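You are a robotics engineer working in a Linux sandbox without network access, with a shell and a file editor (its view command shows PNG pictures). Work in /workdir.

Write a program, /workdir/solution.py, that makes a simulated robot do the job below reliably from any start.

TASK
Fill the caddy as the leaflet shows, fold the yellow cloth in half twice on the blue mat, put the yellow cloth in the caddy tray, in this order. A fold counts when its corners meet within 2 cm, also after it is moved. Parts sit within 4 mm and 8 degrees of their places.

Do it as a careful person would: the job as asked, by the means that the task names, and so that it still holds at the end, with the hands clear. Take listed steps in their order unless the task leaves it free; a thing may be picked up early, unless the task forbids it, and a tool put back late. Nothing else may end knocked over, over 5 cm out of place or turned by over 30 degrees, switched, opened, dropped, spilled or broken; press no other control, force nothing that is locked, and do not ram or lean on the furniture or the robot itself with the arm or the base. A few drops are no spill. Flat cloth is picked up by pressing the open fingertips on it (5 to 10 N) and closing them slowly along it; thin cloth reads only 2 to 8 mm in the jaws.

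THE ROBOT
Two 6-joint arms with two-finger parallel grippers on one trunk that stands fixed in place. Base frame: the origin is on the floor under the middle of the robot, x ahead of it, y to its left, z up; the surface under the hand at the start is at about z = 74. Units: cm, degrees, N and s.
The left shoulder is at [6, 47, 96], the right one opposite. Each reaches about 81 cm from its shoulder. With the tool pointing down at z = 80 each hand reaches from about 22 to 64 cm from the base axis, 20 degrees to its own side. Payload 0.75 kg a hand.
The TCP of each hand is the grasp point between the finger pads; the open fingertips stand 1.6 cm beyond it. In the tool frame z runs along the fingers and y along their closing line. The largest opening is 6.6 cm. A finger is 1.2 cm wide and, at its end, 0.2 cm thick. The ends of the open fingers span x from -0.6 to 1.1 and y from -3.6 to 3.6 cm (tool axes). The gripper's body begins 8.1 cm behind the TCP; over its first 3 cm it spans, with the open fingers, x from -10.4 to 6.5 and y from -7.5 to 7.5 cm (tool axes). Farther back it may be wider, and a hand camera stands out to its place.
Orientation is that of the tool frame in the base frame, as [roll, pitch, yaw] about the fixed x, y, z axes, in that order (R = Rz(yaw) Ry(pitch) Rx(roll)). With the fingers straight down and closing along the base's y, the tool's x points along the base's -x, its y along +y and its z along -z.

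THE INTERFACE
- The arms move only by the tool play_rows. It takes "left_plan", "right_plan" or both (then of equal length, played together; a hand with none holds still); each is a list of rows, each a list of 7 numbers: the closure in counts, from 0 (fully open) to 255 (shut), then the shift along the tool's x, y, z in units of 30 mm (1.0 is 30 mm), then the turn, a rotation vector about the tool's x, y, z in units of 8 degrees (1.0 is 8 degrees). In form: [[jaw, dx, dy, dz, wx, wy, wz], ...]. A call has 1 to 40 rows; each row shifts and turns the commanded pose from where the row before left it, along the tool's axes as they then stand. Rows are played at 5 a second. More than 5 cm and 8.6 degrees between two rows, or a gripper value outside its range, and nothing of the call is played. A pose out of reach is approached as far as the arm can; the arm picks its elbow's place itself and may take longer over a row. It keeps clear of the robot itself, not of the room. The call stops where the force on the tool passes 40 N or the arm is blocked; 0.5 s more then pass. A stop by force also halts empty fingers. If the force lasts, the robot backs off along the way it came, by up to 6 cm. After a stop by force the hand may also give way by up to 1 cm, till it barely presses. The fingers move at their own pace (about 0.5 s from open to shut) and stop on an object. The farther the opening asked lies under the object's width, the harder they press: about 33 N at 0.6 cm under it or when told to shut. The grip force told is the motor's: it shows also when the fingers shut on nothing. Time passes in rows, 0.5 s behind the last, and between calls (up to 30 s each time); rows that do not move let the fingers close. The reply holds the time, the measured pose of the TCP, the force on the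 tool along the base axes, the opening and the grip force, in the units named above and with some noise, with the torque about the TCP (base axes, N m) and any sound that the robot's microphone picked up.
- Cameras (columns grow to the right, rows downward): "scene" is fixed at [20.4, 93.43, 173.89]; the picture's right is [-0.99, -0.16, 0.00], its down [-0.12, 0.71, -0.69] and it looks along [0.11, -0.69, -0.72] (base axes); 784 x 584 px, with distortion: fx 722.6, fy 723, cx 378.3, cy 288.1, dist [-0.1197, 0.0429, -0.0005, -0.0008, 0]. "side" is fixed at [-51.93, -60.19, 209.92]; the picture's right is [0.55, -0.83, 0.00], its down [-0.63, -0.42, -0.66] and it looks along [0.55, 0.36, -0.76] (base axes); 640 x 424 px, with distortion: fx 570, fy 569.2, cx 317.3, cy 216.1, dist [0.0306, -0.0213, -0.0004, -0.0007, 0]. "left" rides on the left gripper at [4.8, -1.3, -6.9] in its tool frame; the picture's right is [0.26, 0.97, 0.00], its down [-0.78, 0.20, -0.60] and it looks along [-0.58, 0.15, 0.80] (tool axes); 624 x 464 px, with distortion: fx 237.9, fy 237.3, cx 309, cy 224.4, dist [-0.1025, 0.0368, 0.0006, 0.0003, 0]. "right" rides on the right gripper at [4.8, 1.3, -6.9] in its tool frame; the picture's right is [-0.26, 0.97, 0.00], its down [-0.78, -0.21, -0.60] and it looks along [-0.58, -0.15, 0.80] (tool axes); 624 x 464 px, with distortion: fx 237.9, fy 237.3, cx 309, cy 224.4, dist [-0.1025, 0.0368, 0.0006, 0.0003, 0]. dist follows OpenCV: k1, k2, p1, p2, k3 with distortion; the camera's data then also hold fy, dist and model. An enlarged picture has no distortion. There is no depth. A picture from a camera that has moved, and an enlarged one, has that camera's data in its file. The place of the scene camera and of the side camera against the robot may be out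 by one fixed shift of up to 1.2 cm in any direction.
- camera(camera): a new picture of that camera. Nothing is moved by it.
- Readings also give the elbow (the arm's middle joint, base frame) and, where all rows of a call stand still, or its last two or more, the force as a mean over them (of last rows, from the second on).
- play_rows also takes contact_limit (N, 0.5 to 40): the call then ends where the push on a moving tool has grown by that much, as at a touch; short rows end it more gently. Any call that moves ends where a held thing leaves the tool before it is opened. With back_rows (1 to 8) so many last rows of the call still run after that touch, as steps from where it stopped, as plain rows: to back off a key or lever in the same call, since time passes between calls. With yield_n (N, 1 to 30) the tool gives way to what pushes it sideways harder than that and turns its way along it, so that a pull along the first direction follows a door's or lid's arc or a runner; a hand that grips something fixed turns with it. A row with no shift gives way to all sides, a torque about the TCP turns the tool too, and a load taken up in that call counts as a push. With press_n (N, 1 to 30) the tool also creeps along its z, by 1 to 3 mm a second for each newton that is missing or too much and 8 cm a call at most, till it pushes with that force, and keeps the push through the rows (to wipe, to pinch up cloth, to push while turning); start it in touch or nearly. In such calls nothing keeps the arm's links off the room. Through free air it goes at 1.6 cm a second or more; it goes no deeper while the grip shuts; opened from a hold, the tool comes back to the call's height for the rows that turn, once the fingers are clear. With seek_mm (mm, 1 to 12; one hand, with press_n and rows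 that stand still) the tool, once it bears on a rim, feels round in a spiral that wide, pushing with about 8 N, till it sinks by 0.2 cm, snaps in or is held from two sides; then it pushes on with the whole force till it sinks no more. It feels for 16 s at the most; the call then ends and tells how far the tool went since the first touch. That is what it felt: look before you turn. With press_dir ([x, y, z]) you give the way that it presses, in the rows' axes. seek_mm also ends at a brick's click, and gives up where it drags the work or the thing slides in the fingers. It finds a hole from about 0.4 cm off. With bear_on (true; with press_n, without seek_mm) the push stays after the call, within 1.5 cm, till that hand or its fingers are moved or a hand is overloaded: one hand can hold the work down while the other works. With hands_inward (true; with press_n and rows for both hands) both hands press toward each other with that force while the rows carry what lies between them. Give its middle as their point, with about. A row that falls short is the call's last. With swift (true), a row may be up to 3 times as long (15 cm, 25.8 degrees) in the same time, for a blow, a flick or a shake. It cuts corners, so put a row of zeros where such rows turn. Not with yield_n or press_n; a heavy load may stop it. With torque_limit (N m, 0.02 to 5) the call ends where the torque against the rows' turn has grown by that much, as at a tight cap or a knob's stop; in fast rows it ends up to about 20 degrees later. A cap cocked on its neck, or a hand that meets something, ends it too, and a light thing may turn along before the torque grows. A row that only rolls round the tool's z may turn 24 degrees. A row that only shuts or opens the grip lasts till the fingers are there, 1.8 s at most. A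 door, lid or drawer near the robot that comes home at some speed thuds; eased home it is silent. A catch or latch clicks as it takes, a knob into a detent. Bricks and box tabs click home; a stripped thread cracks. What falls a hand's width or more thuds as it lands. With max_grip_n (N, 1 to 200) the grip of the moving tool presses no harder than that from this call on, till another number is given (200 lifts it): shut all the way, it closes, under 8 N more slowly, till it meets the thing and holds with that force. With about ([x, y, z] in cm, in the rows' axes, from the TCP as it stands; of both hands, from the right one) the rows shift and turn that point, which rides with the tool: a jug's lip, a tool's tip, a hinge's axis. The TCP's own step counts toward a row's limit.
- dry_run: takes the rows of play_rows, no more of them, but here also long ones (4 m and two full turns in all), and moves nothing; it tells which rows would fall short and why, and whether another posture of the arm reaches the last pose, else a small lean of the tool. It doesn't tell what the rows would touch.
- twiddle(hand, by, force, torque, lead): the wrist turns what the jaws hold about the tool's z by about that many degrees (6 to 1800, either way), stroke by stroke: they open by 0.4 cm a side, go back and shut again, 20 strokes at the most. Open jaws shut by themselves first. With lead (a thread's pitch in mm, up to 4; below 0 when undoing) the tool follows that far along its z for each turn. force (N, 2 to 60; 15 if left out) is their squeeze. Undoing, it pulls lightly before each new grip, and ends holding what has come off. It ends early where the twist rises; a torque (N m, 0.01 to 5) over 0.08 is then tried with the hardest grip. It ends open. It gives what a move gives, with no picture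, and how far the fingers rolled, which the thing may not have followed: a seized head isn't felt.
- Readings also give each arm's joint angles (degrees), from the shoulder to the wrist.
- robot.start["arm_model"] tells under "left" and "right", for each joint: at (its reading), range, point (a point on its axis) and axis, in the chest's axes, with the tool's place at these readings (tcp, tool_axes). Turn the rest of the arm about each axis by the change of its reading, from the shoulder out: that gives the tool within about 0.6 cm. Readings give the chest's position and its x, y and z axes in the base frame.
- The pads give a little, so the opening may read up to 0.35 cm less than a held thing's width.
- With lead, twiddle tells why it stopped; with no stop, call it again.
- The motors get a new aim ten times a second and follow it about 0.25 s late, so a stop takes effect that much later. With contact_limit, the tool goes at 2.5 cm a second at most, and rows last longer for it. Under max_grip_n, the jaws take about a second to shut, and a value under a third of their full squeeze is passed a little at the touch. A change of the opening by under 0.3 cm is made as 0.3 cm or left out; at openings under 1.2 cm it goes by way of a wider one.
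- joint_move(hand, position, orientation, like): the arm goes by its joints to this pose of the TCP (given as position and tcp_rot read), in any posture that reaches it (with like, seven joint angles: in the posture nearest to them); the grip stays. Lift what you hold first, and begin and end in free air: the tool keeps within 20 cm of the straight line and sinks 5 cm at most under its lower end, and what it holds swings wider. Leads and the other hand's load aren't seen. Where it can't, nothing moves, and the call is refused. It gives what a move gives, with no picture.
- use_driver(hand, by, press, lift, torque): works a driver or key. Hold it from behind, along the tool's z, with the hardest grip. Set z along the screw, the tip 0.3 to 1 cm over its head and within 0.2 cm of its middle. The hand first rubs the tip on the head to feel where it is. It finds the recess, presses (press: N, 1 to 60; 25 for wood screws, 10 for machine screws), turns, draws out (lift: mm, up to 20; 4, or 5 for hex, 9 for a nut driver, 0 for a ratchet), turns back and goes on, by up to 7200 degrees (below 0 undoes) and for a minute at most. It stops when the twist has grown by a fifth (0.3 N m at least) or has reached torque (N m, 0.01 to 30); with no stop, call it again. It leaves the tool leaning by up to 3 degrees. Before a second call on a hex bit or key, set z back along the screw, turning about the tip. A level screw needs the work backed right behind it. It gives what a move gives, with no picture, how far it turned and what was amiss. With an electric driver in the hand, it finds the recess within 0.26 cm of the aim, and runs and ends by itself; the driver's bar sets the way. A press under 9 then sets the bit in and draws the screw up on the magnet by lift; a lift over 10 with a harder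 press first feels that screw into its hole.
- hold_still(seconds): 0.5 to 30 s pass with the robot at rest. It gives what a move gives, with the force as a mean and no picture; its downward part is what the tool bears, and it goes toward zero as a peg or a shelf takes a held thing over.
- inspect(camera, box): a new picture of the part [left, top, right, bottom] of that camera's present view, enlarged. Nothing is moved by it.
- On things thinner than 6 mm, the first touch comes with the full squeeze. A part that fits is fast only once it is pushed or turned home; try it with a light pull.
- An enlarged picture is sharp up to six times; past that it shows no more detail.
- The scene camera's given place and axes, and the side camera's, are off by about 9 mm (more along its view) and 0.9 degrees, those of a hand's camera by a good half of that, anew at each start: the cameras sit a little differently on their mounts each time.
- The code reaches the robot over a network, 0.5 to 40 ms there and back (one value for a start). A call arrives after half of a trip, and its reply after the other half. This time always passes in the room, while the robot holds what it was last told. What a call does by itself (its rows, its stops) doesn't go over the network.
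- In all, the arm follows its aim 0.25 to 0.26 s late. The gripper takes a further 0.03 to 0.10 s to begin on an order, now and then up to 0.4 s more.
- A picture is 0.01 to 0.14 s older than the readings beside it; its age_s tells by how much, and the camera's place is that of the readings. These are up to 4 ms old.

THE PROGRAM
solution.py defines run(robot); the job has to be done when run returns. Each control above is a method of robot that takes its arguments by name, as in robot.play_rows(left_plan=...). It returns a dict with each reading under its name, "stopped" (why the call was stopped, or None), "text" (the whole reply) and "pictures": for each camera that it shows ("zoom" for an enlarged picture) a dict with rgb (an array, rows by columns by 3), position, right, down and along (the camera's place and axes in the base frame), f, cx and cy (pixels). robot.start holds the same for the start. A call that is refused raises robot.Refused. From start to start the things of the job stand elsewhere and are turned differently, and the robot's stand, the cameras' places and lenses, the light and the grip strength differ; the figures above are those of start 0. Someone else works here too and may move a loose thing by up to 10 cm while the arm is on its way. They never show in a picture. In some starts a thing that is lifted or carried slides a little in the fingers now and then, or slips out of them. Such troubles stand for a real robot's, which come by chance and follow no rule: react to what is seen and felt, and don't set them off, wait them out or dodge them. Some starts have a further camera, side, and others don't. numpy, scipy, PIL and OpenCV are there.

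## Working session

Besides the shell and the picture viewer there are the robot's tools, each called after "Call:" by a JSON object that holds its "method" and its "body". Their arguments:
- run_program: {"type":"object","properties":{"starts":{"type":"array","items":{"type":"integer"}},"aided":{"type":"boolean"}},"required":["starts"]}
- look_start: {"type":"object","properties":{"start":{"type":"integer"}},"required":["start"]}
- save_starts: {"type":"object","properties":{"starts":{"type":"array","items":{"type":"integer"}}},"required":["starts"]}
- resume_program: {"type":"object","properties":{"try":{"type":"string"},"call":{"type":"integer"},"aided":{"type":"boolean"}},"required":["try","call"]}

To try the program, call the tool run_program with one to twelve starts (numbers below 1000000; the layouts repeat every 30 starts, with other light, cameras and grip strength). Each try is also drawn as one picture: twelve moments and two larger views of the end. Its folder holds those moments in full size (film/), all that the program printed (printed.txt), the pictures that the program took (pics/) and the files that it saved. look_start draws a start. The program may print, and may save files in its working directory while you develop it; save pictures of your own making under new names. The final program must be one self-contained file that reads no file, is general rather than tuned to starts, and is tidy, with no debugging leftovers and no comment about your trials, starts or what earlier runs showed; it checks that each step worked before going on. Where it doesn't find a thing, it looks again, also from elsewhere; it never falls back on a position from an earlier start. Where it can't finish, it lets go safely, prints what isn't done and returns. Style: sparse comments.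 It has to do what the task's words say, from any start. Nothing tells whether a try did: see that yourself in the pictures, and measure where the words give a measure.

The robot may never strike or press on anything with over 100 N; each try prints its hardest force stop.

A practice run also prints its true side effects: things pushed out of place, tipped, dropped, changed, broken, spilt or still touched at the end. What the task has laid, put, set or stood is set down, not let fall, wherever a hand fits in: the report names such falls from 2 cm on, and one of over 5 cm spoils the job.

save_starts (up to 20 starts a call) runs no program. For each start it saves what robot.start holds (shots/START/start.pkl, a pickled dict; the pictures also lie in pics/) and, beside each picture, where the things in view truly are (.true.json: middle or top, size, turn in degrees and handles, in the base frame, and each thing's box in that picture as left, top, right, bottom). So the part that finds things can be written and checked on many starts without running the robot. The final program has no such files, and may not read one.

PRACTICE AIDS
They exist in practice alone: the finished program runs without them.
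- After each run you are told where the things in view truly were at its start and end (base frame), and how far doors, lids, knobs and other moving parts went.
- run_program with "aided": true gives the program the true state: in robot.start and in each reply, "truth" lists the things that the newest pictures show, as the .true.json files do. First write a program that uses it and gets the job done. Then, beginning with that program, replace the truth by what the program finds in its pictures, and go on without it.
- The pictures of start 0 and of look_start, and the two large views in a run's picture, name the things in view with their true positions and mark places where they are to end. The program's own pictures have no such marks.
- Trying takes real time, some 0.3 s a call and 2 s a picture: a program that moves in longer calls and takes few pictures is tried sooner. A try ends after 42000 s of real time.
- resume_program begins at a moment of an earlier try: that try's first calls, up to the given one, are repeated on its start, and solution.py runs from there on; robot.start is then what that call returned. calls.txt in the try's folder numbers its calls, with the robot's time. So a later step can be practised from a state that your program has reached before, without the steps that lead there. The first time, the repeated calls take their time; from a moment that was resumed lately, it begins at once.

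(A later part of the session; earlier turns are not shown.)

```bash
cd /workdir && cat src/p6_cloth.py src/p7_fold.py
```

```text
# ---------------------------------------------------------------- seeing and holding cloth

CLOTH = 29.3
TIP = 1.6

Corner = namedtuple("Corner", "point inward blunt")


class Patch:
    """The cloth as it lies on the table, seen from above."""

    CELL = 0.15

    def __init__(self, views, near, level=MAT_TOP + 0.3, grounds=("blue", "wood")):
        spots = grid(near, 45, self.CELL)
        yellow, ground = np.zeros((2,) + spots.shape[:2], bool)
        for view in views:
            pixels = view.project(at_height(spots, level))
            yellow |= sample(view.mask("yellow"), pixels) > 0.5
            ground |= sample(sum(map(view.mask, grounds)) > 0, pixels) > 0.5
        ground = cv2.morphologyEx(np.uint8(ground), cv2.MORPH_OPEN, disc(2)) > 0
        mask = ndimage.binary_fill_holes(largest(cv2.morphologyEx(np.uint8(yellow & ~ground), cv2.MORPH_CLOSE, disc(2))))
        self.points, self.area = spots[mask], mask.sum() * self.CELL ** 2
        if self.area < 15:
            raise Trouble("the cloth is not in view")
        columns, rows = cv2.findContours(np.uint8(mask), cv2.RETR_EXTERNAL, cv2.CHAIN_APPROX_NONE)[0][0][:, 0].T
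        self.middle, self.rim = self.points.mean(0), spots[rows, columns]
        self.bare = cv2.dilate(np.uint8(ground), disc(5))[rows, columns] > 0
        self.tree = KDTree(self.points)

    def inward(self, point, radius=4):
        return unit(self.points[self.tree.query_ball_point(point, radius)].mean(0) - point)

    def corner(self, way, near=None, span=np.inf):
        """Where the rim's sides meet. Blunt tells how unlike a square corner it is: 1 is 12 degrees or 0.6 cm amiss."""
        point = self.farthest(way, near, span)
        rim = np.roll(self.rim, -norm(self.rim - point).argmin(), 0) - point
        sides = [side[np.abs(np.maximum.accumulate(norm(side)) - 3.7) < 2] for side in (rim, rim[::-1])]
        if min(map(len, sides)) < 5:
            return Corner(point, -unit(way), np.inf)
        ways = np.array([unit((norm(side) - norm(side).mean()) @ side) for side in sides])
        normals = left_of(ways)
        vertex = np.linalg.lstsq(normals, [side.mean(0) @ n for side, n in zip(sides, normals)], rcond=None)[0]
        blunt = max(abs(np.degrees(np.arcsin(ways[0] @ ways[1]))) / 12, (norm(rim - vertex).min() - 0.2) / 0.6)
        if blunt > 1.5:
            return Corner(point, self.inward(point), blunt)
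        return Corner(point + vertex, unit(ways.sum(0)), blunt)

    def farthest(self, way, near=None, span=np.inf):
        rim = self.rim if near is None else self.rim[self.bare & (norm(self.rim - near) < span)]
        if not len(rim):
            raise Trouble("the cloth's corner is not where it was")
        return rim[rim @ unit(way) > (rim @ unit(way)).max() - 0.1].mean(0)

    def extent(self, way):
        return np.ptp(self.rim @ way)


def largest(mask):
    labels, _ = ndimage.label(mask)
    return labels == 1 + np.bincount(labels.ravel(), minlength=2)[1:].argmax()


def lowest_corner(views, grip):
    """A point a little above the lowest one of the cloth that hangs from the grip."""
    heights = np.arange(max(grip[2] - 1.45 * CLOTH, RIM + 2), grip[2] - 0.3 * CLOTH, 0.3)
    spots = np.array([at_height(grid(grip, 13, 0.3), z) for z in heights])
    votes = np.zeros(spots.shape[:3])
    for view in views:
        near = cv2.dilate(cv2.erode(np.uint8(view.mask("yellow")), disc(1)), disc(16))
        yellow = cv2.dilate(cv2.erode(near & view.mask("straw"), disc(1)), disc(3))
        votes += sample(np.maximum(yellow, 0.6 * view.mask("dark")), view.project(spots))
    hull = spots[largest(votes > 2.5)]
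    if len(hull) < 300:
        raise Trouble("the hanging cloth's lowest corner was not seen")
    tip = np.median(hull[hull[:, 2] < hull[0, 2] + 0.1], 0)
    return tip + 1.0 * unit(hull[norm(hull - tip) < 3].mean(0) - tip)


def fingertips(arm):
    return (arm.tool @ [0, 0, TIP, 1])[:3]


def check_hold(*arms):
    for arm in arms:
        if arm.gap < 0.035:
            raise Trouble(f"the {arm.name} hand does not hold the cloth")


def hand_cloud(arm, tool):
    matrix, wrist = pose_frame(tool), backed(tool, arm.HAND)[:3]
    way = at_height(-arm.outward(wrist), 0.5)
    forearm = wrist + block((0, 12), (-3, 3), (-3, 3)) @ [way, at_height(left_of(way), 0), (0, 0, 1)]
    return np.concatenate([hand_points(arm.OPEN) @ matrix[:3, :3].T + matrix[:3, 3], forearm])


def dangling(arm, point, spin, lean=(0, 0)):
    """The pose with the fingertips at this point in the air, leaning farther out only where it must."""
    out = arm.outward(point)
    most = min(48 + 3 * (point[2] - TABLE), 90) - lean @ out
    for short in range(30):
        for tilt in sorted(np.arange(-40, max(most, 1), 3), key=abs):
            tool = backed(pose(point[:2] - short * out, point[2], spin, lean + tilt * out), TIP)
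            if arm.stretch(tool) < 60 and arm.reaches(tool, 57.5 + norm(tool[3:5]) / 18):
                return tool
    raise Trouble(f"the {arm.name} hand cannot hold the cloth there")


def level(point, way, back=0):
    """The pose with level fingers that point this way, at the point or so far short of it."""
    return backed(pose(point, point[2], way, 90 * heading(way)), back)


def rolled(point, yaw, roll=0, tilt=0):
    """The pose with the fingertips on the point and the wrist rolled to the right and tilted back."""
    axes = rot([0, 0, yaw]) @ rot([roll, 0, 0]) @ rot([0, -tilt, 0]) @ np.diag([-1, 1, -1])
    return backed(frame_pose(frame(point, axes)), TIP)


def scooping(xy, z, yaw, roll, tilt):
    """The rolled pose, half open, whose lower fingertip is this high over the mat."""
    lower = rolled(at_height(xy, MAT_TOP + 0.15 + 0.5 * np.sin(np.radians(tilt)) + z), yaw, roll, tilt)
    return np.r_[(pose_frame(lower) @ [0, 1.7, 0, 1])[:3], lower[3:]]


def sweep(stops, step=3.0, wait=1):
    """Move one or both hands through their stops, keeping time with each other."""
    legs = {arm: [arm.pose, *map(arm.unwound, poses)] for arm, poses in stops.items()}
    ways = np.diff(list(legs.values()), axis=1)
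    counts = np.maximum(norm(ways[..., :3]) / step, norm(ways[..., 3:]) / 7).max(0).astype(int) + 1
    paths = {arm: [] for arm in legs}
    for arm, poses in legs.items():
        for start, end, count in zip(poses, poses[1:], counts):
            line = list(np.linspace(start, end, count + 1)[1:])
            bent = min(arm.joints_for(tool)[4] for tool in line) > 10
            paths[arm] += line if bent else arm.turning(start, end, count)
    holders = [arm for arm in paths if arm.opening == 0 and arm.gap > 0.08]
    for _ in range(4):
        stopped = follow(paths, wait=wait)
        if not stopped:
            return
        check_hold(*holders)
        if "left the tool" not in stopped:
            break
        done = sum(norm(np.array(path)[:, :3] - arm.pose[:3]) for arm, path in paths.items()).argmin()
        paths = {arm: path[done:] for arm, path in paths.items()}
    raise Trouble("a move was stopped")


def work_jaws(arm, opening, way, force):
    """Press the fingertips down level, then open or close them along the table while the hand goes this way."""
    arm.press([arm.row()] * 5, force)
    mark('pressed', arm, tool=arm.pose)  # dev
    rows = [arm.row((0, 0, 0, -np.degrees(arm.tool[2, 1] / arm.tool[2, 2]) / 8, 0, 0)), arm.row()]
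    step = np.r_[at_height(way, 0) @ arm.tool[:3, :3] / 3 / 5, 0, 0, 0]
    for arm.opening in np.linspace(arm.opening, opening, 6)[1:]:
        rows.append(arm.row(step))
    if arm.press(rows + [arm.row()], force)["stopped"]:
        arm.jaws(opening)


def pinch(arm, tool, openings, inward=(0, 0)):
    """Pinch up cloth, from ever wider openings until it holds. A narrow one takes only the top layer.

    With inward, the pose is that of the outer finger, and the inner one stands still. Gives the opening."""
    for opening in openings:
        arm.opening, half = opening, opening / 2 * np.array(inward)
        sweep({arm: [shifted(tool, half, 1.5)]})
        arm.settle(shifted(tool, half, 0.5), 0.2, 3, height=0.4)
        work_jaws(arm, 0, half, P['force'])
        arm.move(shifted(arm.pose, z=1), shifted(arm.pose, z=2.2), step=1, wait=1)
        mark('pinched', arm, opening=opening, gap=10 * arm.gap)  # dev
        if arm.gap > 0.11:
            return opening
    arm.jaws(opening)
    raise Trouble(f"the {arm.name} hand does not get hold of the cloth")


def release(*arms, way=(0, 0)):
    for arm in arms:
        arm.opening = 2.5
    sweep({arm: [arm.pose] * 2 for arm in arms})
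    ways = {arm: way - (2 + norm(way)) * arm.outward(arm.pose) * (arm.stretch(arm.pose) > 58) for arm in arms}
    follow({arm: [shifted(arm.pose, min(z / 4, 1) * ways[arm], z) for z in (2, 4, 7, 11)] for arm in arms})


# ---------------------------------------------------------------- folding

def excess(values):
    return np.maximum(values, 0).max(-1)


class Folding:
    """The bench is where both hands can spread the cloth: x runs away from its near right corner, y to the left."""

    def __init__(self, table):
        self.table, self.left, self.right = table, table.left, table.right
        self.bench = self.choose_bench()
        self.yaw = self.bench[2]
        self.ahead, self.across = heading(self.yaw), heading(self.yaw + 90)
        self.tried, self.spreads = [], 0

    def choose_bench(self):
        left, right, mat, caddy = self.left, self.right, self.table.mat, self.table.caddy
        spots, options = grid(mat[:2] - CLOTH / 2, 16, 1.0).reshape(-1, 1, 2), []
        for yaw in range(-30, 22, 3):
            def at(*points):
                return spots + placed(np.array([0, 0, yaw]), CLOTH * np.array(points))

            def distance(arm, *points):
                return norm(at(*points) - arm.shoulder[:2])

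            off_mat = outside(mat, MAT_SIZE, at(*[(x, y) for x in (0, 0.5, 1) for y in (0, 1)]))
            lean = np.clip((distance(right, (0, 0)) - 57) / 10, 0, 1)
            lacking = np.max([excess(distance(right, (0, 0)) - 68), excess(distance(right, (0.7, 0)) - 77),
                              excess(24 - distance(left, (0, 1))), excess(distance(left, (0.85, 0.55)) - 70),
                              excess(distance(left, (0.3, 0.5)) - 54), excess(off_mat - 3),
                              excess(28 + 3 * lean - at((0, 0))[..., 0]), excess(28 - at((0, 1))[..., 0]),
                              excess(3.5 - outside(caddy, CADDY_SIZE, at(*[(x / 7, 0) for x in range(8)])))], 0)
            cost = 20 * lacking + np.maximum(off_mat + 2, 0).sum(-1) + 0.3 * excess(distance(right, (0, 0)) - 59)
            options.append((cost.min(), *spots[cost.argmin(), 0], yaw))
        return np.array(min(options)[1:])

    def at(self, x, y, z=0):
        return placed(self.bench, [x, y, MAT_TOP + z])

    def clear(self, arm, tool):
        """The pose, raised until the hand is clear of what stands on the table."""
        options = (shifted(tool, z=z) for z in range(16))
        return next((t for t in options if self.table.room(arm, t, hand_points(2.5)) > 2), tool)

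    def stand_by(self):
        arm, rest = self.right, pose((32, -28), 97, 40)
        if norm(arm.pose[:3] - rest[:3]) > 4:
            arm.move(raised(arm.pose, CLEAR - 4), raised(shifted(arm.pose, -6 * arm.outward(arm.pose)), CLEAR))
            arm.swing(rest)

    def peer(self, arm, point, distance, turn=0):
        """Look at the point from as nearly straight above as the arm can."""
        ahead = arm.outward(point)
        point = point[:2] - 0.1 * distance * heading(bearing(ahead) + turn)
        stances = [facing(at_height(point, TABLE), distance, bearing(ahead) + turn, tilt * ahead)
                   for tilt in range(-10, 61, 5)]
        stance = next((s for s in stances if arm.reaches(s, 58)), within_reach(arm, stances[4]))
        arm.opening = arm.OPEN
        sweep({arm: [raised(arm.pose, min(stance[2], CLEAR)), self.clear(arm, stance)]}, 4)
        return look(arm)

    def find_cloth(self, near, distance=44):
        self.stand_by()
        views, patch = [], None
        for turn, elsewhere in ((0, (14, 14)), (50, (14, -10)), (-50, (14, 38)), (0, None)):
            views.append(self.peer(self.left, near, distance, turn))
            try:
                patch = Patch(views, near)
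            except Trouble:
                near = elsewhere and self.at(*elsewhere)
                continue
            if patch.bare.mean() > 0.97:
                break
            near = (patch.middle + patch.rim[~patch.bare].mean(0)) / 2
        if patch is None:
            raise Trouble("the cloth was not found")
        return patch

    def pinches(self, arm, point, ridges, count=1):
        """The best poses with both fingertips on the point, closing about square to a ridge, with their cost."""
        options = [((turn / 10) ** 2 + (tilt / 40) ** 2 + (heading(ridge) @ arm.outward(point) < -0.3), ridge + turn, tilt)
                   for ridge in ridges for turn in range(-40, 41, 8) for tilt in range(-44, 49, 4)]
        found = []
        for cost, yaw, tilt in sorted(options):
            tool = backed(pose(point, MAT_TOP, yaw, tilt * heading(yaw)), TIP)
            if (len(found) < count and arm.stretch(tool) < 60 and arm.reaches(tool, 57.5 + abs(tilt) / 18)
                    and min(self.table.room(arm, shifted(tool, z=z), hand_points(arm.OPEN)) for z in (0, 6)) > 1):
                found.append((cost, tool))
        if not found:
            raise Trouble(f"the {arm.name} hand does not reach the cloth")
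        return found

    def pinch_pair(self, aims):
        """For each arm's point and ridge, a pose that leaves room for the other hand."""
        right, left = self.right, self.left
        first, second = (self.pinches(arm, *aims[arm], 60) for arm in (right, left))
        trees = [KDTree(hand_cloud(right, tool)) for _, tool in first]
        clouds = [np.concatenate([hand_cloud(left, shifted(tool, z=z)) for z in (0, 4, 8)]) for _, tool in second]
        for _, i, j in sorted((a[0] + b[0], i, j) for i, a in enumerate(first) for j, b in enumerate(second)):
            if trees[i].query(clouds[j], distance_upper_bound=2.5)[0].min() > 2.5:
                return {right: first[i][1], left: second[j][1]}
        raise Trouble("there is no room for both hands")

    def carry(self, span, *stops, step=4.5, over=None):
        """Move both hands, this far apart, through stops (x, z) over the bench or another place."""
        left, right = self.left, self.right
        over = np.r_[self.at(0, 2)[:2], self.yaw] if over is None else over
        across = heading(over[2] + 90)
        rights = [self.clear(right, dangling(right, placed(over, [x, 0, MAT_TOP + z]), over[2] + 90, 15 * across))
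                  for x, z in stops]
        lefts = [dangling(left, backed(shifted(tool, span * across), -TIP)[:3], over[2] - 90, -15 * across)
                 for tool in rights]
        sweep({right: rights, left: lefts}, step)

    def over_stand(self, span, *stops):
< truncated lines 305-357 >
...     """One hand lets the cloth hang and the other takes its lowest corner. Gives the length between them."""
        def aloft(arm, y):
            point = np.array([38.0, y * arm.side, 126.0])
            return dangling(arm, point, bearing(arm.outward(point)))

        if taker.opening == 0:
            sweep({holder: [aloft(holder, 7)], taker: [aloft(taker, 7)]}, 4, wait=0)
            taker.jaws(taker.OPEN)
            sweep({taker: [aloft(taker, 24)]}, 4, wait=0)
        else:
            sweep({holder: [dangling(holder, fingertips(holder) + [0, 0, 28], holder.pose[5]), aloft(holder, 7)]},
                  4, wait=0)
        top = backed(aloft(holder, 7), -TIP)[:3]
        way = bearing(taker.outward(top)) - 42 * taker.side
        taker.opening = taker.OPEN
        tip = self.find_tip(holder, taker, top, way, 21, (95, 92, 89))
        mark('length', None, length=norm(tip - top))  # dev
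        turn = wrap(way + 180 - bearing(tip - top))
        turn -= np.clip(turn, -40, 40)
        goal = top + [0, 0, 94 - tip[2]]
        if goal[2] < 110:
            raise Trouble("the cloth hangs in a bundle")
        sweep({holder: [dangling(holder, goal, holder.pose[5] + turn)]}, wait=2)
        grasp = self.find_tip(holder, taker, goal + rot([0, 0, turn]) @ (tip - top), way, 13, (94.5, 93, 91))
        mark('tip', None, tip=grasp)  # dev
        if not 88 < grasp[2] < goal[2] - 15 or not taker.reaches(level(grasp, way), 60):
            raise Trouble("the hanging corner is out of reach")
        sweep({taker: [level(grasp, way, 7), level(grasp, way)]}, 2)
        taker.settle(level(grasp, way), 0.4, 2, height=0.3)
        taker.jaws(0, rows=4)
        mark('caught', taker)  # dev
        return norm(fingertips(holder) - grasp)

    def take_diagonal(self):
        """Pass the cloth from hand to hand until they hold opposite corners."""
        holder, taker = self.left, self.right
        for count in range(5):
            length = self.take_tip(holder, taker)
            if count and length > 1.12 * CLOTH:
                return length
            holder, taker = taker, holder
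        raise Trouble("the cloth does not hang open")

    def lay_triangle(self, span):
        """Draw the two free corners open over an edge, and lay them down one on the other."""
        self.over_stand(span - 6, (30, 120))
        self.over_stand(span, (19, 115), (17, 60), (28, 12))
        mark('combed')  # dev
        self.over_stand(span, (33, 60), (31, 100))
        self.carry(span, (27, 26), (20, 20), (4, 5), (1, 3))
        release(self.left)

    def open_triangle(self):
        """The left hand takes only the upper of the two corners and turns it up like a page."""
        left, anchor = self.left, fingertips(self.right)
        patch = Patch([self.peer(left, self.at(15, 19), 36)], self.at(14, 14))
        apex = patch.rim[patch.rim @ self.ahead > (patch.rim @ self.ahead).max() - 4]
        spot = apex.mean(0) - P['apex'] * self.ahead
        mark('trail', left, spot=spot, wide=np.ptp(apex @ self.across), far=norm(spot - anchor[:2]))  # dev
        if np.ptp(apex @ self.across) > 16 or norm(spot - anchor[:2]) < CLOTH - 11:
            raise Trouble("no corner trails behind")
        tool = self.pinches(left, spot, [self.yaw + P['ridge']])[0][1]
        sweep({left: [shifted(tool, z=12)]}, 4, wait=0)
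        pinch(left, tool, (2.8, 3.1, 3.4, 3.8, 4.2))
        edge = fingertips(left) - anchor
        sweep({left: [dangling(left, anchor + rot(at_height(-angle * self.across, 0)) @ edge, tool[5])
                      for angle in (30, 60, 90)]})
        mark('paged', left)  # dev

    def spread(self):
        """Hang the cloth from both hands and draw it away over the mat, so that its free corners lie near."""
        span = min(norm(fingertips(self.left) - fingertips(self.right)), CLOTH - 5)
        sweep({arm: [dangling(arm, at_height(fingertips(arm), 91), arm.pose[5])] for arm in (self.left, self.right)},
              4, wait=0)
        self.carry(span - 1, (8, 31))
        self.straighten(span)
        self.carry(span, (-4, 31))
        mark('hung')  # dev
        self.carry(span, (-3, 28), (4, 24.5), (12, 17), (21, 7), (26, 2))
        release(self.left, self.right, way=3 * self.ahead)

    def near_corners(self, patch):
        """The two near corners, if the cloth lies about open."""
        points, _, blunt = map(np.array, zip(*[patch.corner(side * self.across - self.ahead) for side in (-1, 1)]))
        mark('corners', None, corners=points, blunt=blunt, width=norm(points[1] - points[0]), area=patch.area)  # dev
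        wide = CLOTH - 3.5 < norm(points[1] - points[0]) < CLOTH + 1.5
        return points if wide and patch.area > 0.55 * CLOTH ** 2 and blunt.max() < 4 else None

    def take_corners(self, corners):
        """Pinch a hem at both near corners. Gives the distance between the hands and each hem's width."""
        left, right = self.left, self.right
        across = unit(corners[1] - corners[0])
        seen = {arm: Patch([self.peer(left, point, 20)], point).corner(left_of(across) + arm.side * across, point, 4)
                for arm, point in zip((right, left), corners)}
        alongs = {arm: heading(bearing(corner.inward) - 45 * arm.side) if corner.blunt < 1.5 else -arm.side * across
                  for arm, corner in seen.items()}
        spots = {arm: seen[arm].point + P['side'] * along + P['edge'] * arm.side * left_of(along) for arm, along in alongs.items()}
        tools = self.pinch_pair({arm: (spots[arm], [bearing(along)]) for arm, along in alongs.items()})
        right.opening = right.OPEN
        sweep({left: [shifted(tools[left], z=7)]}, 4, wait=0)
        right.swing(shifted(tools[right], -8 * right.outward(corners[0]), 13))
        sweep({right: [shifted(tools[right], z=7)]})
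        hems = {}
        for arm, corner in seen.items():
            moved = Patch([look(arm)], corner.point).corner(-corner.inward, corner.point, 4).point - corner.point
            mark('hover', None, corner=corner.point, blunt=corner.blunt, moved=moved)  # dev
            trusted = arm is left or norm(moved) > 1.2
            hems[arm] = pinch(arm, shifted(tools[arm], moved * trusted), (3.4, 4.0, 4.6), heading(tools[arm][5] + 90 * arm.side))
        return min(norm(fingertips(left) - fingertips(right)), CLOTH - 2 * P['side']) - P['slack'], hems

    def first_fold(self, span, hems):
        """Lay the lower half of the hanging cloth down, going away, and come back to its corners."""
        left, right = self.left, self.right
        hem = P['edge'] + np.mean(list(hems.values()))
        hang = CLOTH - hem
        grips = {right: self.at(hem, 2)[:2], left: self.at(hem, 2 + span)[:2]}
        tools = self.pinch_pair({arm: (grips[arm], [self.yaw - arm.side * 90]) for arm in grips})

        def stop(arm, x, z):
            return dangling(arm, at_height(grips[arm] + (x - hem) * self.ahead, MAT_TOP + z), tools[arm][5], tools[arm][3:5])

        def go(*stops, step):
            sweep({arm: [stop(arm, *place) for place in stops] for arm in grips}, step)

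        for bent in (6, 7):
            go((9, 14), (9, hang + 5), step=4)
            self.straighten(span - 0.5, hang - bent)
            go((-3.5, hang + 5), step=4)
            mark('hung2')  # dev
            go((-2.4, hang + 0.7), (4.6, hang - 3), (15.1, hang - 13), step=4)
            go((10.6, hang - 15.3), (6, 7), step=2.3)
            corners = {}
            for arm, grip in grips.items():
                corners[arm] = Patch([look(arm)], grip).corner(arm.side * self.across - self.ahead, grip, 12)
                mark('lower', None, corner=corners[arm].point, blunt=corners[arm].blunt)  # dev
            edge = corners[left].point - corners[right].point
            if max(corner.blunt for corner in corners.values()) < 1.7 and abs(norm(edge) - CLOTH) < 1.5:
                break
        else:
            self.spread()
            raise Trouble("the lower half of the cloth does not lie flat")
        across, middle = unit(edge), corners[right].point + edge / 2
        grips = {arm: middle - (P['edge'] + hems[arm] + P['in1']) * left_of(across) + (arm.side * span / 2 - P['bias1']) * across for arm in grips}
        go((hem + 1, 4), (hem, 1.2), step=1.5)
        go((hem, 0.8), step=1)
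        mark('placed', left, grips=np.array([grips[right], grips[left]]))  # dev
        for arm in grips:
            work_jaws(arm, hems[arm] + P['more'], hems[arm] / 2 * left_of(across), 3)
            mark('unpinched', arm)  # dev
        follow({arm: [shifted(arm.pose, -max(z / 4 - 1, 0) * arm.outward(arm.pose), z) for z in (1.5, 4, 7, 11)] for arm in grips})

    def crease_grasp(self, crease, yaw):
        """Roll and tilt with which the right hand can slip a finger under the crease, or None."""
        hand = hand_points(3.4)
        for roll, tilt in ((42, 12), (42, 22), (36, 12), (36, 22), (42, 32), (36, 32), (30, 32), (30, 40)):
            tools = [scooping(crease + x * heading(yaw + 90), 0, yaw, roll, tilt) for x in (-1.5, 1.6)]
            if all(self.right.reaches(t, 59.5) for t in tools) and self.table.room(self.right, tools[0], hand) > 0.5:
                return roll, tilt
        return None

    def choose_lay(self, yaw):
        """Where on the mat the second crease is to lie, so that both hands get there."""
        spots = grid(self.table.mat, 20, 1.0).reshape(-1, 2)
        outline = placed(np.array([0, 0, yaw]), [(x, y) for x in (-7.4, 7.4) for y in (-1, 15)])
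        off_mat = outside(self.table.mat, MAT_SIZE, spots[:, None] + outline).max(1)
        wrist = spots + 21.6 * np.sin(np.radians(P['roll'])) * heading(yaw - 90)
        reach = norm(spots - self.right.shoulder[:2])
        cost = (np.maximum(off_mat + 3.5, 0) ** 2 + np.maximum(norm(wrist - self.left.shoulder[:2]) - 58, 0) ** 2
                + np.maximum(reach - 71, 0) ** 2 + 0.1 * reach
                + 0.1 * np.maximum(10 - outside(self.table.caddy, CADDY_SIZE, spots), 0) ** 2)
        for spot in spots[cost.argsort()[:200]]:
            if all(self.crease_grasp(spot + x * heading(yaw + 90), yaw) for x in (-1, 1)):
                return spot
        raise Trouble("no place on the mat suits both hands")

    def second_fold(self):
        """Lift the strip by its middle, so that its halves hang together, and lay them down sideways."""
        left = self.left
        strip = self.find_cloth(self.at(8, 15), 30)
        ends = np.array([strip.farthest(side * self.across - self.ahead) for side in (-1, 1)])
        yaw = self.yaw + wrap(cv2.minAreaRect(np.float32(strip.rim))[2] - self.yaw, 90)
        ahead, across = heading(yaw), heading(yaw + 90)
        mark('strip', None, ends=ends, yaw=yaw, size=np.array([strip.extent(ahead), strip.extent(across)]), area=strip.area, middle=strip.middle)  # dev
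        if abs(strip.extent(ahead) - CLOTH / 2) > 2 or abs(strip.extent(across) - CLOTH) > 2.5:
            raise Trouble("the first fold is not even")
        yaw = bearing(ends[1] - ends[0]) - 90 + P['skew']
        middle = ends.mean(0) + ((strip.middle - ends.mean(0)) @ heading(yaw)) * heading(yaw) + P['bias2'] * across
        tool = rolled(at_height(middle, MAT_TOP + 0.2), yaw)
        crease = self.choose_lay(yaw)
        sweep({left: [shifted(tool, z=8)]}, 4, wait=0)
        pinch(left, tool, (left.OPEN,) * 2)
        if left.gap < 0.27:
            raise Trouble("the pinch missed the strip's lower layer")

        def stop(y, z, roll=0):
            return rolled(at_height(crease + (y + 2.5) * across, MAT_TOP + z), yaw, roll)

        sweep({left: [shifted(tool, z=15)]}, 2)
        mark('draped', left)  # dev
        sweep({left: [stop(P['run'], 15), stop(P['run'], 13.2)]}, 2)
        mark('over', left)  # dev
        sweep({left: [stop(9, P['skim']), stop(5, 7, P['roll'] / 5), stop(1.5, 3.3, P['roll'] * 0.7), stop(0, P['low'], P['roll'])]}, P['speed'])
        mark('down', left, crease=crease)  # dev
        check_hold(left)
        left.jaws(1.6)
        left.move(shifted(left.pose, -P['push'] * across, 3), shifted(left.pose, -P['push'] * across, 6), step=1.5)
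        return crease + 7 * across, yaw

    def store(self, near, yaw):
        """Take the folded cloth by its second crease and draw it low over the wall into the tray."""
        right, caddy = self.right, self.table.caddy
        square = Patch([self.peer(self.left, near, 26)], near, MAT_TOP + 0.7)
        yaw += wrap(cv2.minAreaRect(np.float32(square.rim))[2] - yaw, 90)
        ahead, across = heading(yaw), heading(yaw + 90)
        band = square.points[np.abs((square.points - square.middle) @ ahead) < 1]
        crease = square.middle + ((band - square.middle) @ across).min() * across
        lean = self.crease_grasp(crease, yaw)
        mark('square', None, yaw=yaw, size=np.array([square.extent(ahead), square.extent(across)]), area=square.area, crease=crease, lean=lean)  # dev
        if max(abs(square.extent(way) - CLOTH / 2) for way in (ahead, across)) > 3:
            raise Trouble("the second fold is not even")
        if lean is None:
            raise Trouble("the right hand does not reach the folded cloth")
        park(self.left)
        right.opening = 3.4

        def low(y, z):
            return scooping(crease + y * across, z, yaw, *lean)

        right.swing(low(-3, 12))
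        sweep({right: [low(-1.5, 1.2)]})
        right.settle(low(-1.5, 0.15), 0.3, 3, height=0.12)
        sweep({right: [low(P['deep'], 0)]}, 1)
        mark('under', right, tool=low(P['deep'], 0))  # dev
        rows = []
        for right.opening in np.linspace(3.4, 0, 5)[1:]:
            rows.append(right.row((0, -0.07, 0, 0, 0, 0)))
        right.play(rows + [right.row()] * 2)
        sweep({right: [shifted(right.pose, z=2)]}, 1)
        mark('taken', right)  # dev
        check_hold(right)

        def over(u, z):
            return rolled(placed(caddy, [u, -3.3, TABLE + z]), caddy[2] + 90, *lean)

        sweep({right: [over(-15, 4.5), over(-8, 4), over(0, 2.7), over(5.5, 1.8)]}, 1.5)
        mark('in', right)  # dev
        check_hold(right)
        right.jaws(1.6)
        right.move(shifted(right.pose, 3 * heading(caddy[2]), 3), shifted(right.pose, 4 * heading(caddy[2]), 12), step=1.5)
        self.peer(right, placed(caddy, [0, -3]), 26)
        mark('stored', None)  # dev

    def fold_and_store(self):
        for _ in range(5):
            patch = self.find_cloth(self.at(12, 14)[:2])
            corners = self.near_corners(patch)
            if corners is None or self.spreads > 4:
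                self.take_rim(patch)
                self.lay_triangle(self.take_diagonal() - 1)
                self.open_triangle()
                self.spreads = 0
            else:
                self.spreads += 1
                break
            self.spread()
        else:
            raise Trouble("the cloth does not lie open")
        self.first_fold(*self.take_corners(corners))
        self.store(*self.second_fold())
```

```bash
cd /workdir && sed -n 112,176p src/p7_fold.py; cat src/p3_survey.py
```

```text
        rights = [self.clear(right, dangling(right, placed(over, [x, 0, MAT_TOP + z]), over[2] + 90, 15 * across))
                  for x, z in stops]
        lefts = [dangling(left, backed(shifted(tool, span * across), -TIP)[:3], over[2] - 90, -15 * across)
                 for tool in rights]
        sweep({right: rights, left: lefts}, step)

    def over_stand(self, span, *stops):
        """Carry through stops (distance, elevation) from the front edge of the robot's own stand."""
        stops = [(0, STAND_TOP - MAT_TOP) + distance * heading(180 - elevation) for distance, elevation in stops]
        self.carry(span, *stops, over=np.array([STAND_FRONT, -span / 2, 0]))

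    def straighten(self, span, hang=19.3):
        """A hanging edge keeps the curl of lying and would tuck under. Bending it over an edge takes that out."""
        self.over_stand(span, (hang + 4, 112), *[(hang, elevation) for elevation in (90, 65, 40, 15, 40, 65, 90)],
                        (hang + 5, 104))

    def put_down(self):
        """Lay whatever the hands hold on the mat and draw them back."""
        holders = [arm for arm in (self.right, self.left) if arm.opening == 0]
        if self.right not in holders:
            self.stand_by()
        elif self.left not in holders:
            park(self.left)
        span = min(norm(fingertips(self.left) - fingertips(self.right)) - 1, 24) if len(holders) == 2 else 12
        if holders:
            high = max(fingertips(arm)[2] for arm in holders) - MAT_TOP
            stops = (18, max(high, 16)), (28, max(high - 8, 16)), (24, min(high, 25)), (12, 11), (1, 3)
            try:
                sweep({arm: [self.clear(arm, dangling(arm, self.at(x, 3 + span * (arm is self.left), z),
                                                      self.yaw - 60 * arm.side)) for x, z in stops]
                       for arm in holders}, 4.5)
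            finally:
                release(*holders)
            self.stand_by()

    def take_rim(self, patch):
        """The left hand pinches the cloth where it sticks out farthest."""
        left, rim = self.left, patch.rim[::3]
        cost = (sum(norm(rim - spot) < 4 for spot in self.tried[-2:]) + ~patch.bare[::3] - norm(rim - patch.middle) / 50
                + 3 * (outside(self.table.caddy, CADDY_SIZE, rim) < 6) + 3 * (norm(rim - left.shoulder[:2]) > 66)
                + 3 * (rim[:, 0] < STAND_FRONT + 10) + 2 * (outside(self.table.mat, MAT_SIZE, rim) > 3))
        spot = rim[cost.argmin()]
        self.tried.append(spot)
        inward = patch.inward(spot)
        tool = self.pinches(left, spot + 3.5 * inward, bearing(inward) + np.arange(0, 360, 90))[0][1]
        sweep({left: [shifted(tool, z=12)]}, 4, wait=0)
        pinch(left, tool, (3.5, 4.5, 6))

    def find_tip(self, holder, taker, near, way, back, heights):
        views = []
        for turn, z in zip((18, -18, 0), heights):
            around = way - turn * taker.side
            aim = around + 8 * taker.side
            tool = pose(near[:2] - back * heading(around), z + 0.17 * back, aim, 80 * heading(aim))
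            taker.swing(self.clear(taker, tool))
            views.append(look(taker))
        return lowest_corner(views, fingertips(holder))

    def take_tip(self, holder, taker):
        """One hand lets the cloth hang and the other takes its lowest corner. Gives the length between them."""
        def aloft(arm, y):
            point = np.array([38.0, y * arm.side, 126.0])
            return dangling(arm, point, bearing(arm.outward(point)))

        if taker.opening == 0:

# ---------------------------------------------------------------- mat, caddy and calibration

Marks = namedtuple("Marks", "view thing points rays normals")


def find_rectangle(views, colour, size, yaws):
    """Rough place of the rectangle of this size that has this colour inside and wood around it."""
    votes = [(view, 1.0 * view.mask(colour) - view.mask("wood")) for view in views]
    best = size.prod() / 3, None
    for yaw in yaws:
        spots = placed(np.array([50, 0, yaw]), grid((0, 0), 75, 1.0))
        vote = np.clip(sum(sample(m, v.project(at_height(spots, TABLE))) for v, m in votes), -1, 1)
        inner, outer = (cv2.boxFilter(vote, -1, tuple(int(s) + band for s in size), normalize=False)
                        for band in (0, 6))
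        score = 2 * inner - outer
        if score.max() > best[0]:
            best = score.max(), np.r_[spots.reshape(-1, 2)[score.argmax()], yaw]
    return best[1]


def border(size):
    """Points round a rectangle, with their outward directions."""
    corners = size / 2 * [[-1, -1], [1, -1], [1, 1], [-1, 1]]
    sides = [np.linspace(a, b, 42)[1:-1] for a, b in zip(corners, np.roll(corners, -1, 0))]
    return np.concatenate(sides), np.repeat([-90, 0, 90, 180], 40)


def edge_marks(view, thing, colour, place, points, outward, span):
    """Where the colour gives way to wood, sought within span pixels of these points."""
    outward, expected = heading(place[2] + outward), placed(place, points)
    pixels = view.project(expected)
    normals = unit(left_of(view.project(expected + 0.01 * at_height(left_of(outward), 0)) - pixels))
    steps = np.arange(-span - 5, span + 5.1, 0.5)
    lines = pixels[:, None] + steps[:, None] * normals[:, None]
    inside, wood = (np.roll(ndimage.uniform_filter1d(sample(view.mask(name), lines), 5), shift, 1)
                    for name, shift in ((colour, 7), ("wood", -7)))
    between = (inside * wood > 0.9) & (np.abs(steps) <= span)
    rise = np.maximum(np.gradient(sample(view.tint("orange"), lines), axis=1), 1e-3)
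    peak = steps[(rise * between).argmax(1)]
    offset = np.average(steps + 0 * rise, 1, rise ** 2 * (np.abs(steps - peak[:, None]) <= 2.5))
    found = between.any(1)
    return Marks(view, thing, points[found], view.rays(pixels + offset[:, None] * normals)[found], normals[found])


def mat_marks(view, mat, span):
    points, outward = border(MAT_SIZE)
    return edge_marks(view, "mat", "blue", mat, at_height(points, MAT_TOP), outward, span)


def wall_marks(view, caddy, span):
    points, outward = border(CADDY_SIZE)
    faces_camera = ((view.frame[:2, 3] - placed(caddy, points)) * heading(caddy[2] + outward)).sum(1) > 0
    heights = np.where(faces_camera, TABLE, np.where(points[:, 1] > WELL_ROW - 3, RIM, WALL_TOP))
    return edge_marks(view, "caddy", "dark", caddy, at_height(points, heights), outward, span)


def ring(item, count=16):
    return at_height([item.well, WELL_ROW] + (item.width / 2 + 0.3) * heading(np.arange(count) * 360 / count), RIM)


def find_caddy(view):
    """Rough place of the caddy from the row of coloured rims round its wells, or None."""
    cell = 0.2
    spots = grid(view.on_level(view.size * [0.5, 0.25], RIM), 36, cell)
    pixels, answers = view.project(at_height(spots, RIM)), []
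    for item in ITEMS:
        tint = sample(view.tint(item.colour), pixels)
        offsets = np.round((ring(item)[:, :2] - [item.well, WELL_ROW]) / cell).astype(int)
        around = np.sort([np.roll(tint, -o[::-1], (0, 1)) for o in offsets], 0)[3]
        answer = np.clip((around - cv2.dilate(tint, disc(item.width / 4 / cell)) - 4) / 20, 0, 1)
        answers.append(cv2.GaussianBlur(cv2.dilate(answer, disc(3)), (0, 0), 1.5))
    best = 2.3, None
    for yaw in np.arange(-180, 0, 1.5):
        offsets = placed(np.array([0, 0, yaw]), [[item.well, 0] for item in ITEMS]) / cell
        score = sum(np.roll(a, -np.round(o[::-1]).astype(int), (0, 1)) for a, o in zip(answers, offsets))
        if score.max() > best[0]:
            best = score.max(), np.r_[spots.reshape(-1, 2)[score.argmax()] - WELL_ROW * heading(yaw + 90), yaw]
    if best[1] is None or len(rim_marks(view, best[1], 12).points) < 2 * 4:
        return None
    return best[1]


def rim_marks(view, caddy, span, items=ITEMS):
    """Middles of the rims that show whole, sought within span pixels of where they are expected."""
    points, found = [], []
    shifts = grid((0, 0), span, span / 24).reshape(-1, 1, 2)
    for item in items:
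        outline = view.project(placed(caddy, ring(item, 24)))
        if not view.shows(outline).all() or np.linalg.eigvalsh(np.cov(outline.T))[0] < 6:
            continue
        tint = view.tint(item.colour)
        hole = sample(tint, 0.4 * outline + 0.6 * outline.mean(0) + shifts).mean(1, keepdims=True)
        contrast = sample(tint, outline + shifts) - hole
        score = np.sqrt(np.maximum(contrast, 0)).mean(1)
        best = contrast[score.argmax()]
        if best.min() > max(6, 0.3 * np.median(best)):
            shift = np.average(shifts[:, 0], 0, np.maximum(score - 0.9 * score.max(), 0))
            if np.abs(shift).max() < 0.85 * span:
                points.append([item.well, WELL_ROW, RIM])
                found.append(view.project(placed(caddy, points[-1])) + shift)
    points, found = np.reshape(points, (-1, 3)), np.reshape(found, (-1, 2))
    return Marks(view, "caddy", points.repeat(2, 0), view.rays(found).repeat(2, 0),
                 np.tile(2.5 * np.eye(2), (len(points), 1)))


def mark_misfit(points, cameras, rays, normals):
    """Distance of the marks from where they were seen, in units of about a pixel."""
    local = np.einsum("ni,nij->nj", points - cameras[:, :3, 3], cameras[:, :3, :3])
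    return 240 * ((local[:, :2] / local[:, 2:] - rays[:, :2]) * normals).sum(1)


def track_caddy(view, caddy):
    """The caddy's place, measured anew near the given one, or None."""
    camera = view.frame
    for span in (12, 4):
        marks = wall_marks(view, caddy, span), rim_marks(view, caddy, span)
        points, rays, normals = (np.concatenate(part) for part in list(zip(*marks))[2:])
        if len(points) < 25:
            return None

        def misfit(place):
            return mark_misfit(placed(place, points), camera[None].repeat(len(points), 0), rays, normals)

        caddy, covariance = robust_fit(misfit, caddy, caddy, (1, 1, 3), 0.4)
    return caddy if np.median(np.abs(misfit(caddy))) < 1 and np.trace(covariance) < 0.1 else None


class Survey:
    """Fits the places of mat and caddy together with the errors of both arms and their cameras."""

    # distance, spin, lean outward, lean sideways
    STANCES = ((42, 0, 0, 0), (34, 65, -5, 0), (28, 60, 25, 25), (28, -25, 15, 30), (40, 0, 50, 0),
               (28, 25, 15, -30), (28, -60, 25, -25), (34, -65, -5, 0), (26, 0, -15, 0), (26, 0, 30, 0))

    def __init__(self, arms):
        self.arms, self.views, self.marks = arms, [], []
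        self.mat = self.caddy = None

    def tour(self, arm, sights):
        for index, (distance, spin, out, aside) in enumerate(self.STANCES):
            sight = sights()[index % len(sights())]
            ahead = arm.outward(sight)
            stance = facing(at_height(sight, TABLE), distance, bearing(ahead) + spin,
                            out * ahead + aside * left_of(ahead))
            stance[2] = max(stance[2], CLEAR)
            arm.move(within_reach(arm, stance), wait=1)
            self.add(look(arm))
        blues = [sample(m.view.raw, m.view.project(m.rays, np.eye(4)) - 5 * m.normals)
                 for m in self.marks if m.view.arm is arm and m.thing == "mat" and len(m.points)]
        if not blues:
            raise Trouble(f"the {arm.name} camera does not see the mat")
        arm.balance = MAT_COLOUR / np.median(np.concatenate(blues), 0)

    def add(self, view):
        self.views.append(view)
        self.marks.append(mat_marks(view, self.mat, 35))
        self.fit()
        if self.caddy is None:
            self.caddy = find_caddy(view)
        if self.caddy is not None:
            self.marks.append(rim_marks(view, self.caddy, 14))
            self.fit()

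    def refine(self):
        self.marks = [mat_marks(view, self.mat, 4) for view in self.views]
        if self.caddy is not None:
            self.marks += [find(view, self.caddy, 5) for view in self.views for find in (rim_marks, wall_marks)]
        return self.fit()

    def fit(self):
        groups = []
        for number, arm in enumerate(self.arms):
            for thing in ("mat", "caddy"):
                marks = [m for m in self.marks if m.view.arm is arm and m.thing == thing and len(m.points)]
                if marks:
                    groups.append((number, thing, np.array([m.view.joints for m in marks]),
                                   np.array([m.view.reading for m in marks]),
                                   np.repeat(range(len(marks)), [len(m.points) for m in marks]),
                                   *(np.concatenate(part) for part in list(zip(*marks))[2:])))
        if not groups:
            return np.inf

        def misfit(x):
            places, errors = {"mat": x[:3], "caddy": x[3:6]}, x[6:].reshape(2, -1)
            return np.concatenate([
                mark_misfit(placed(places[thing], points),
                            self.arms[number].camera(joints, readings, errors[number])[index], rays, normals)
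                for number, thing, joints, readings, index, points, rays, normals in groups])

        places = np.r_[self.mat, np.zeros(3) if self.caddy is None else self.caddy]
        errors = np.concatenate([arm.error for arm in self.arms])
        x, self.cov = robust_fit(misfit, np.r_[places, errors], np.r_[places, 0 * errors],
                          np.r_[[10] * 6, Arm.ERROR_SPREAD, Arm.ERROR_SPREAD], 0.4)
        self.mat, self.caddy = x[:3], None if self.caddy is None else x[3:6]
        for arm, error in zip(self.arms, x[6:].reshape(2, -1)):
            arm.error = error
        return np.median(np.abs(misfit(x)))


CLEAR = TABLE + 19


def within_reach(arm, tool):
    """The pose, drawn toward the shoulder or pushed from it as far as the arm needs."""
    options = (shifted(tool, way * size * arm.outward(tool)) for size in range(60) for way in (-1, 1))
    return next((option for option in options if arm.reaches(option, 57)), tool)


def raised(tool, z):
    return shifted(tool, z=max(z - tool[2], 0))


def travel(arm, tool):
    """Go there over the top of everything on the table."""
    if arm.move(raised(arm.pose, CLEAR), raised(tool, CLEAR), tool, wait=1):
        raise Trouble(f"the {arm.name} arm was stopped on its way")


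def park(arm):
    rest = pose((30, 48 * arm.side), 106, 0)
    if norm(arm.pose[:3] - rest[:3]) > 4:
        travel(arm, rest)


def survey_table(robot, left, right):
    survey = Survey((left, right))
    views = [View(arm, robot.start["pictures"][arm.name]) for arm in (left, right)]
    park(right)
    for y in (22, 42, 2):
        left.move(pose((36, y), 112, 0), wait=1)
        views.append(look(left))
        survey.mat = find_rectangle(views, "blue", MAT_SIZE, range(-180, 0, 3))
        if survey.mat is not None:
            break
    else:
        raise Trouble("the blue mat was not found")
    survey.add(views[-1])

    def near_mat(*spots):
        return list(placed(np.r_[survey.mat[:2], wrap(survey.mat[2], 90)], spots))

    def wells():
        return [] if survey.caddy is None else [placed(survey.caddy, [0, WELL_ROW])]

    survey.tour(left, lambda: near_mat((0, -12), (-12, 12), (-12, -14), (10, -18), (10, 12)))
    park(left)
    survey.tour(right, lambda: near_mat((0, -26), (-14, -24)) + wells())
    survey.refine()
    if survey.refine() > 1 or survey.caddy is None:
        raise Trouble("the mat and the caddy could not be measured")
    return survey
```

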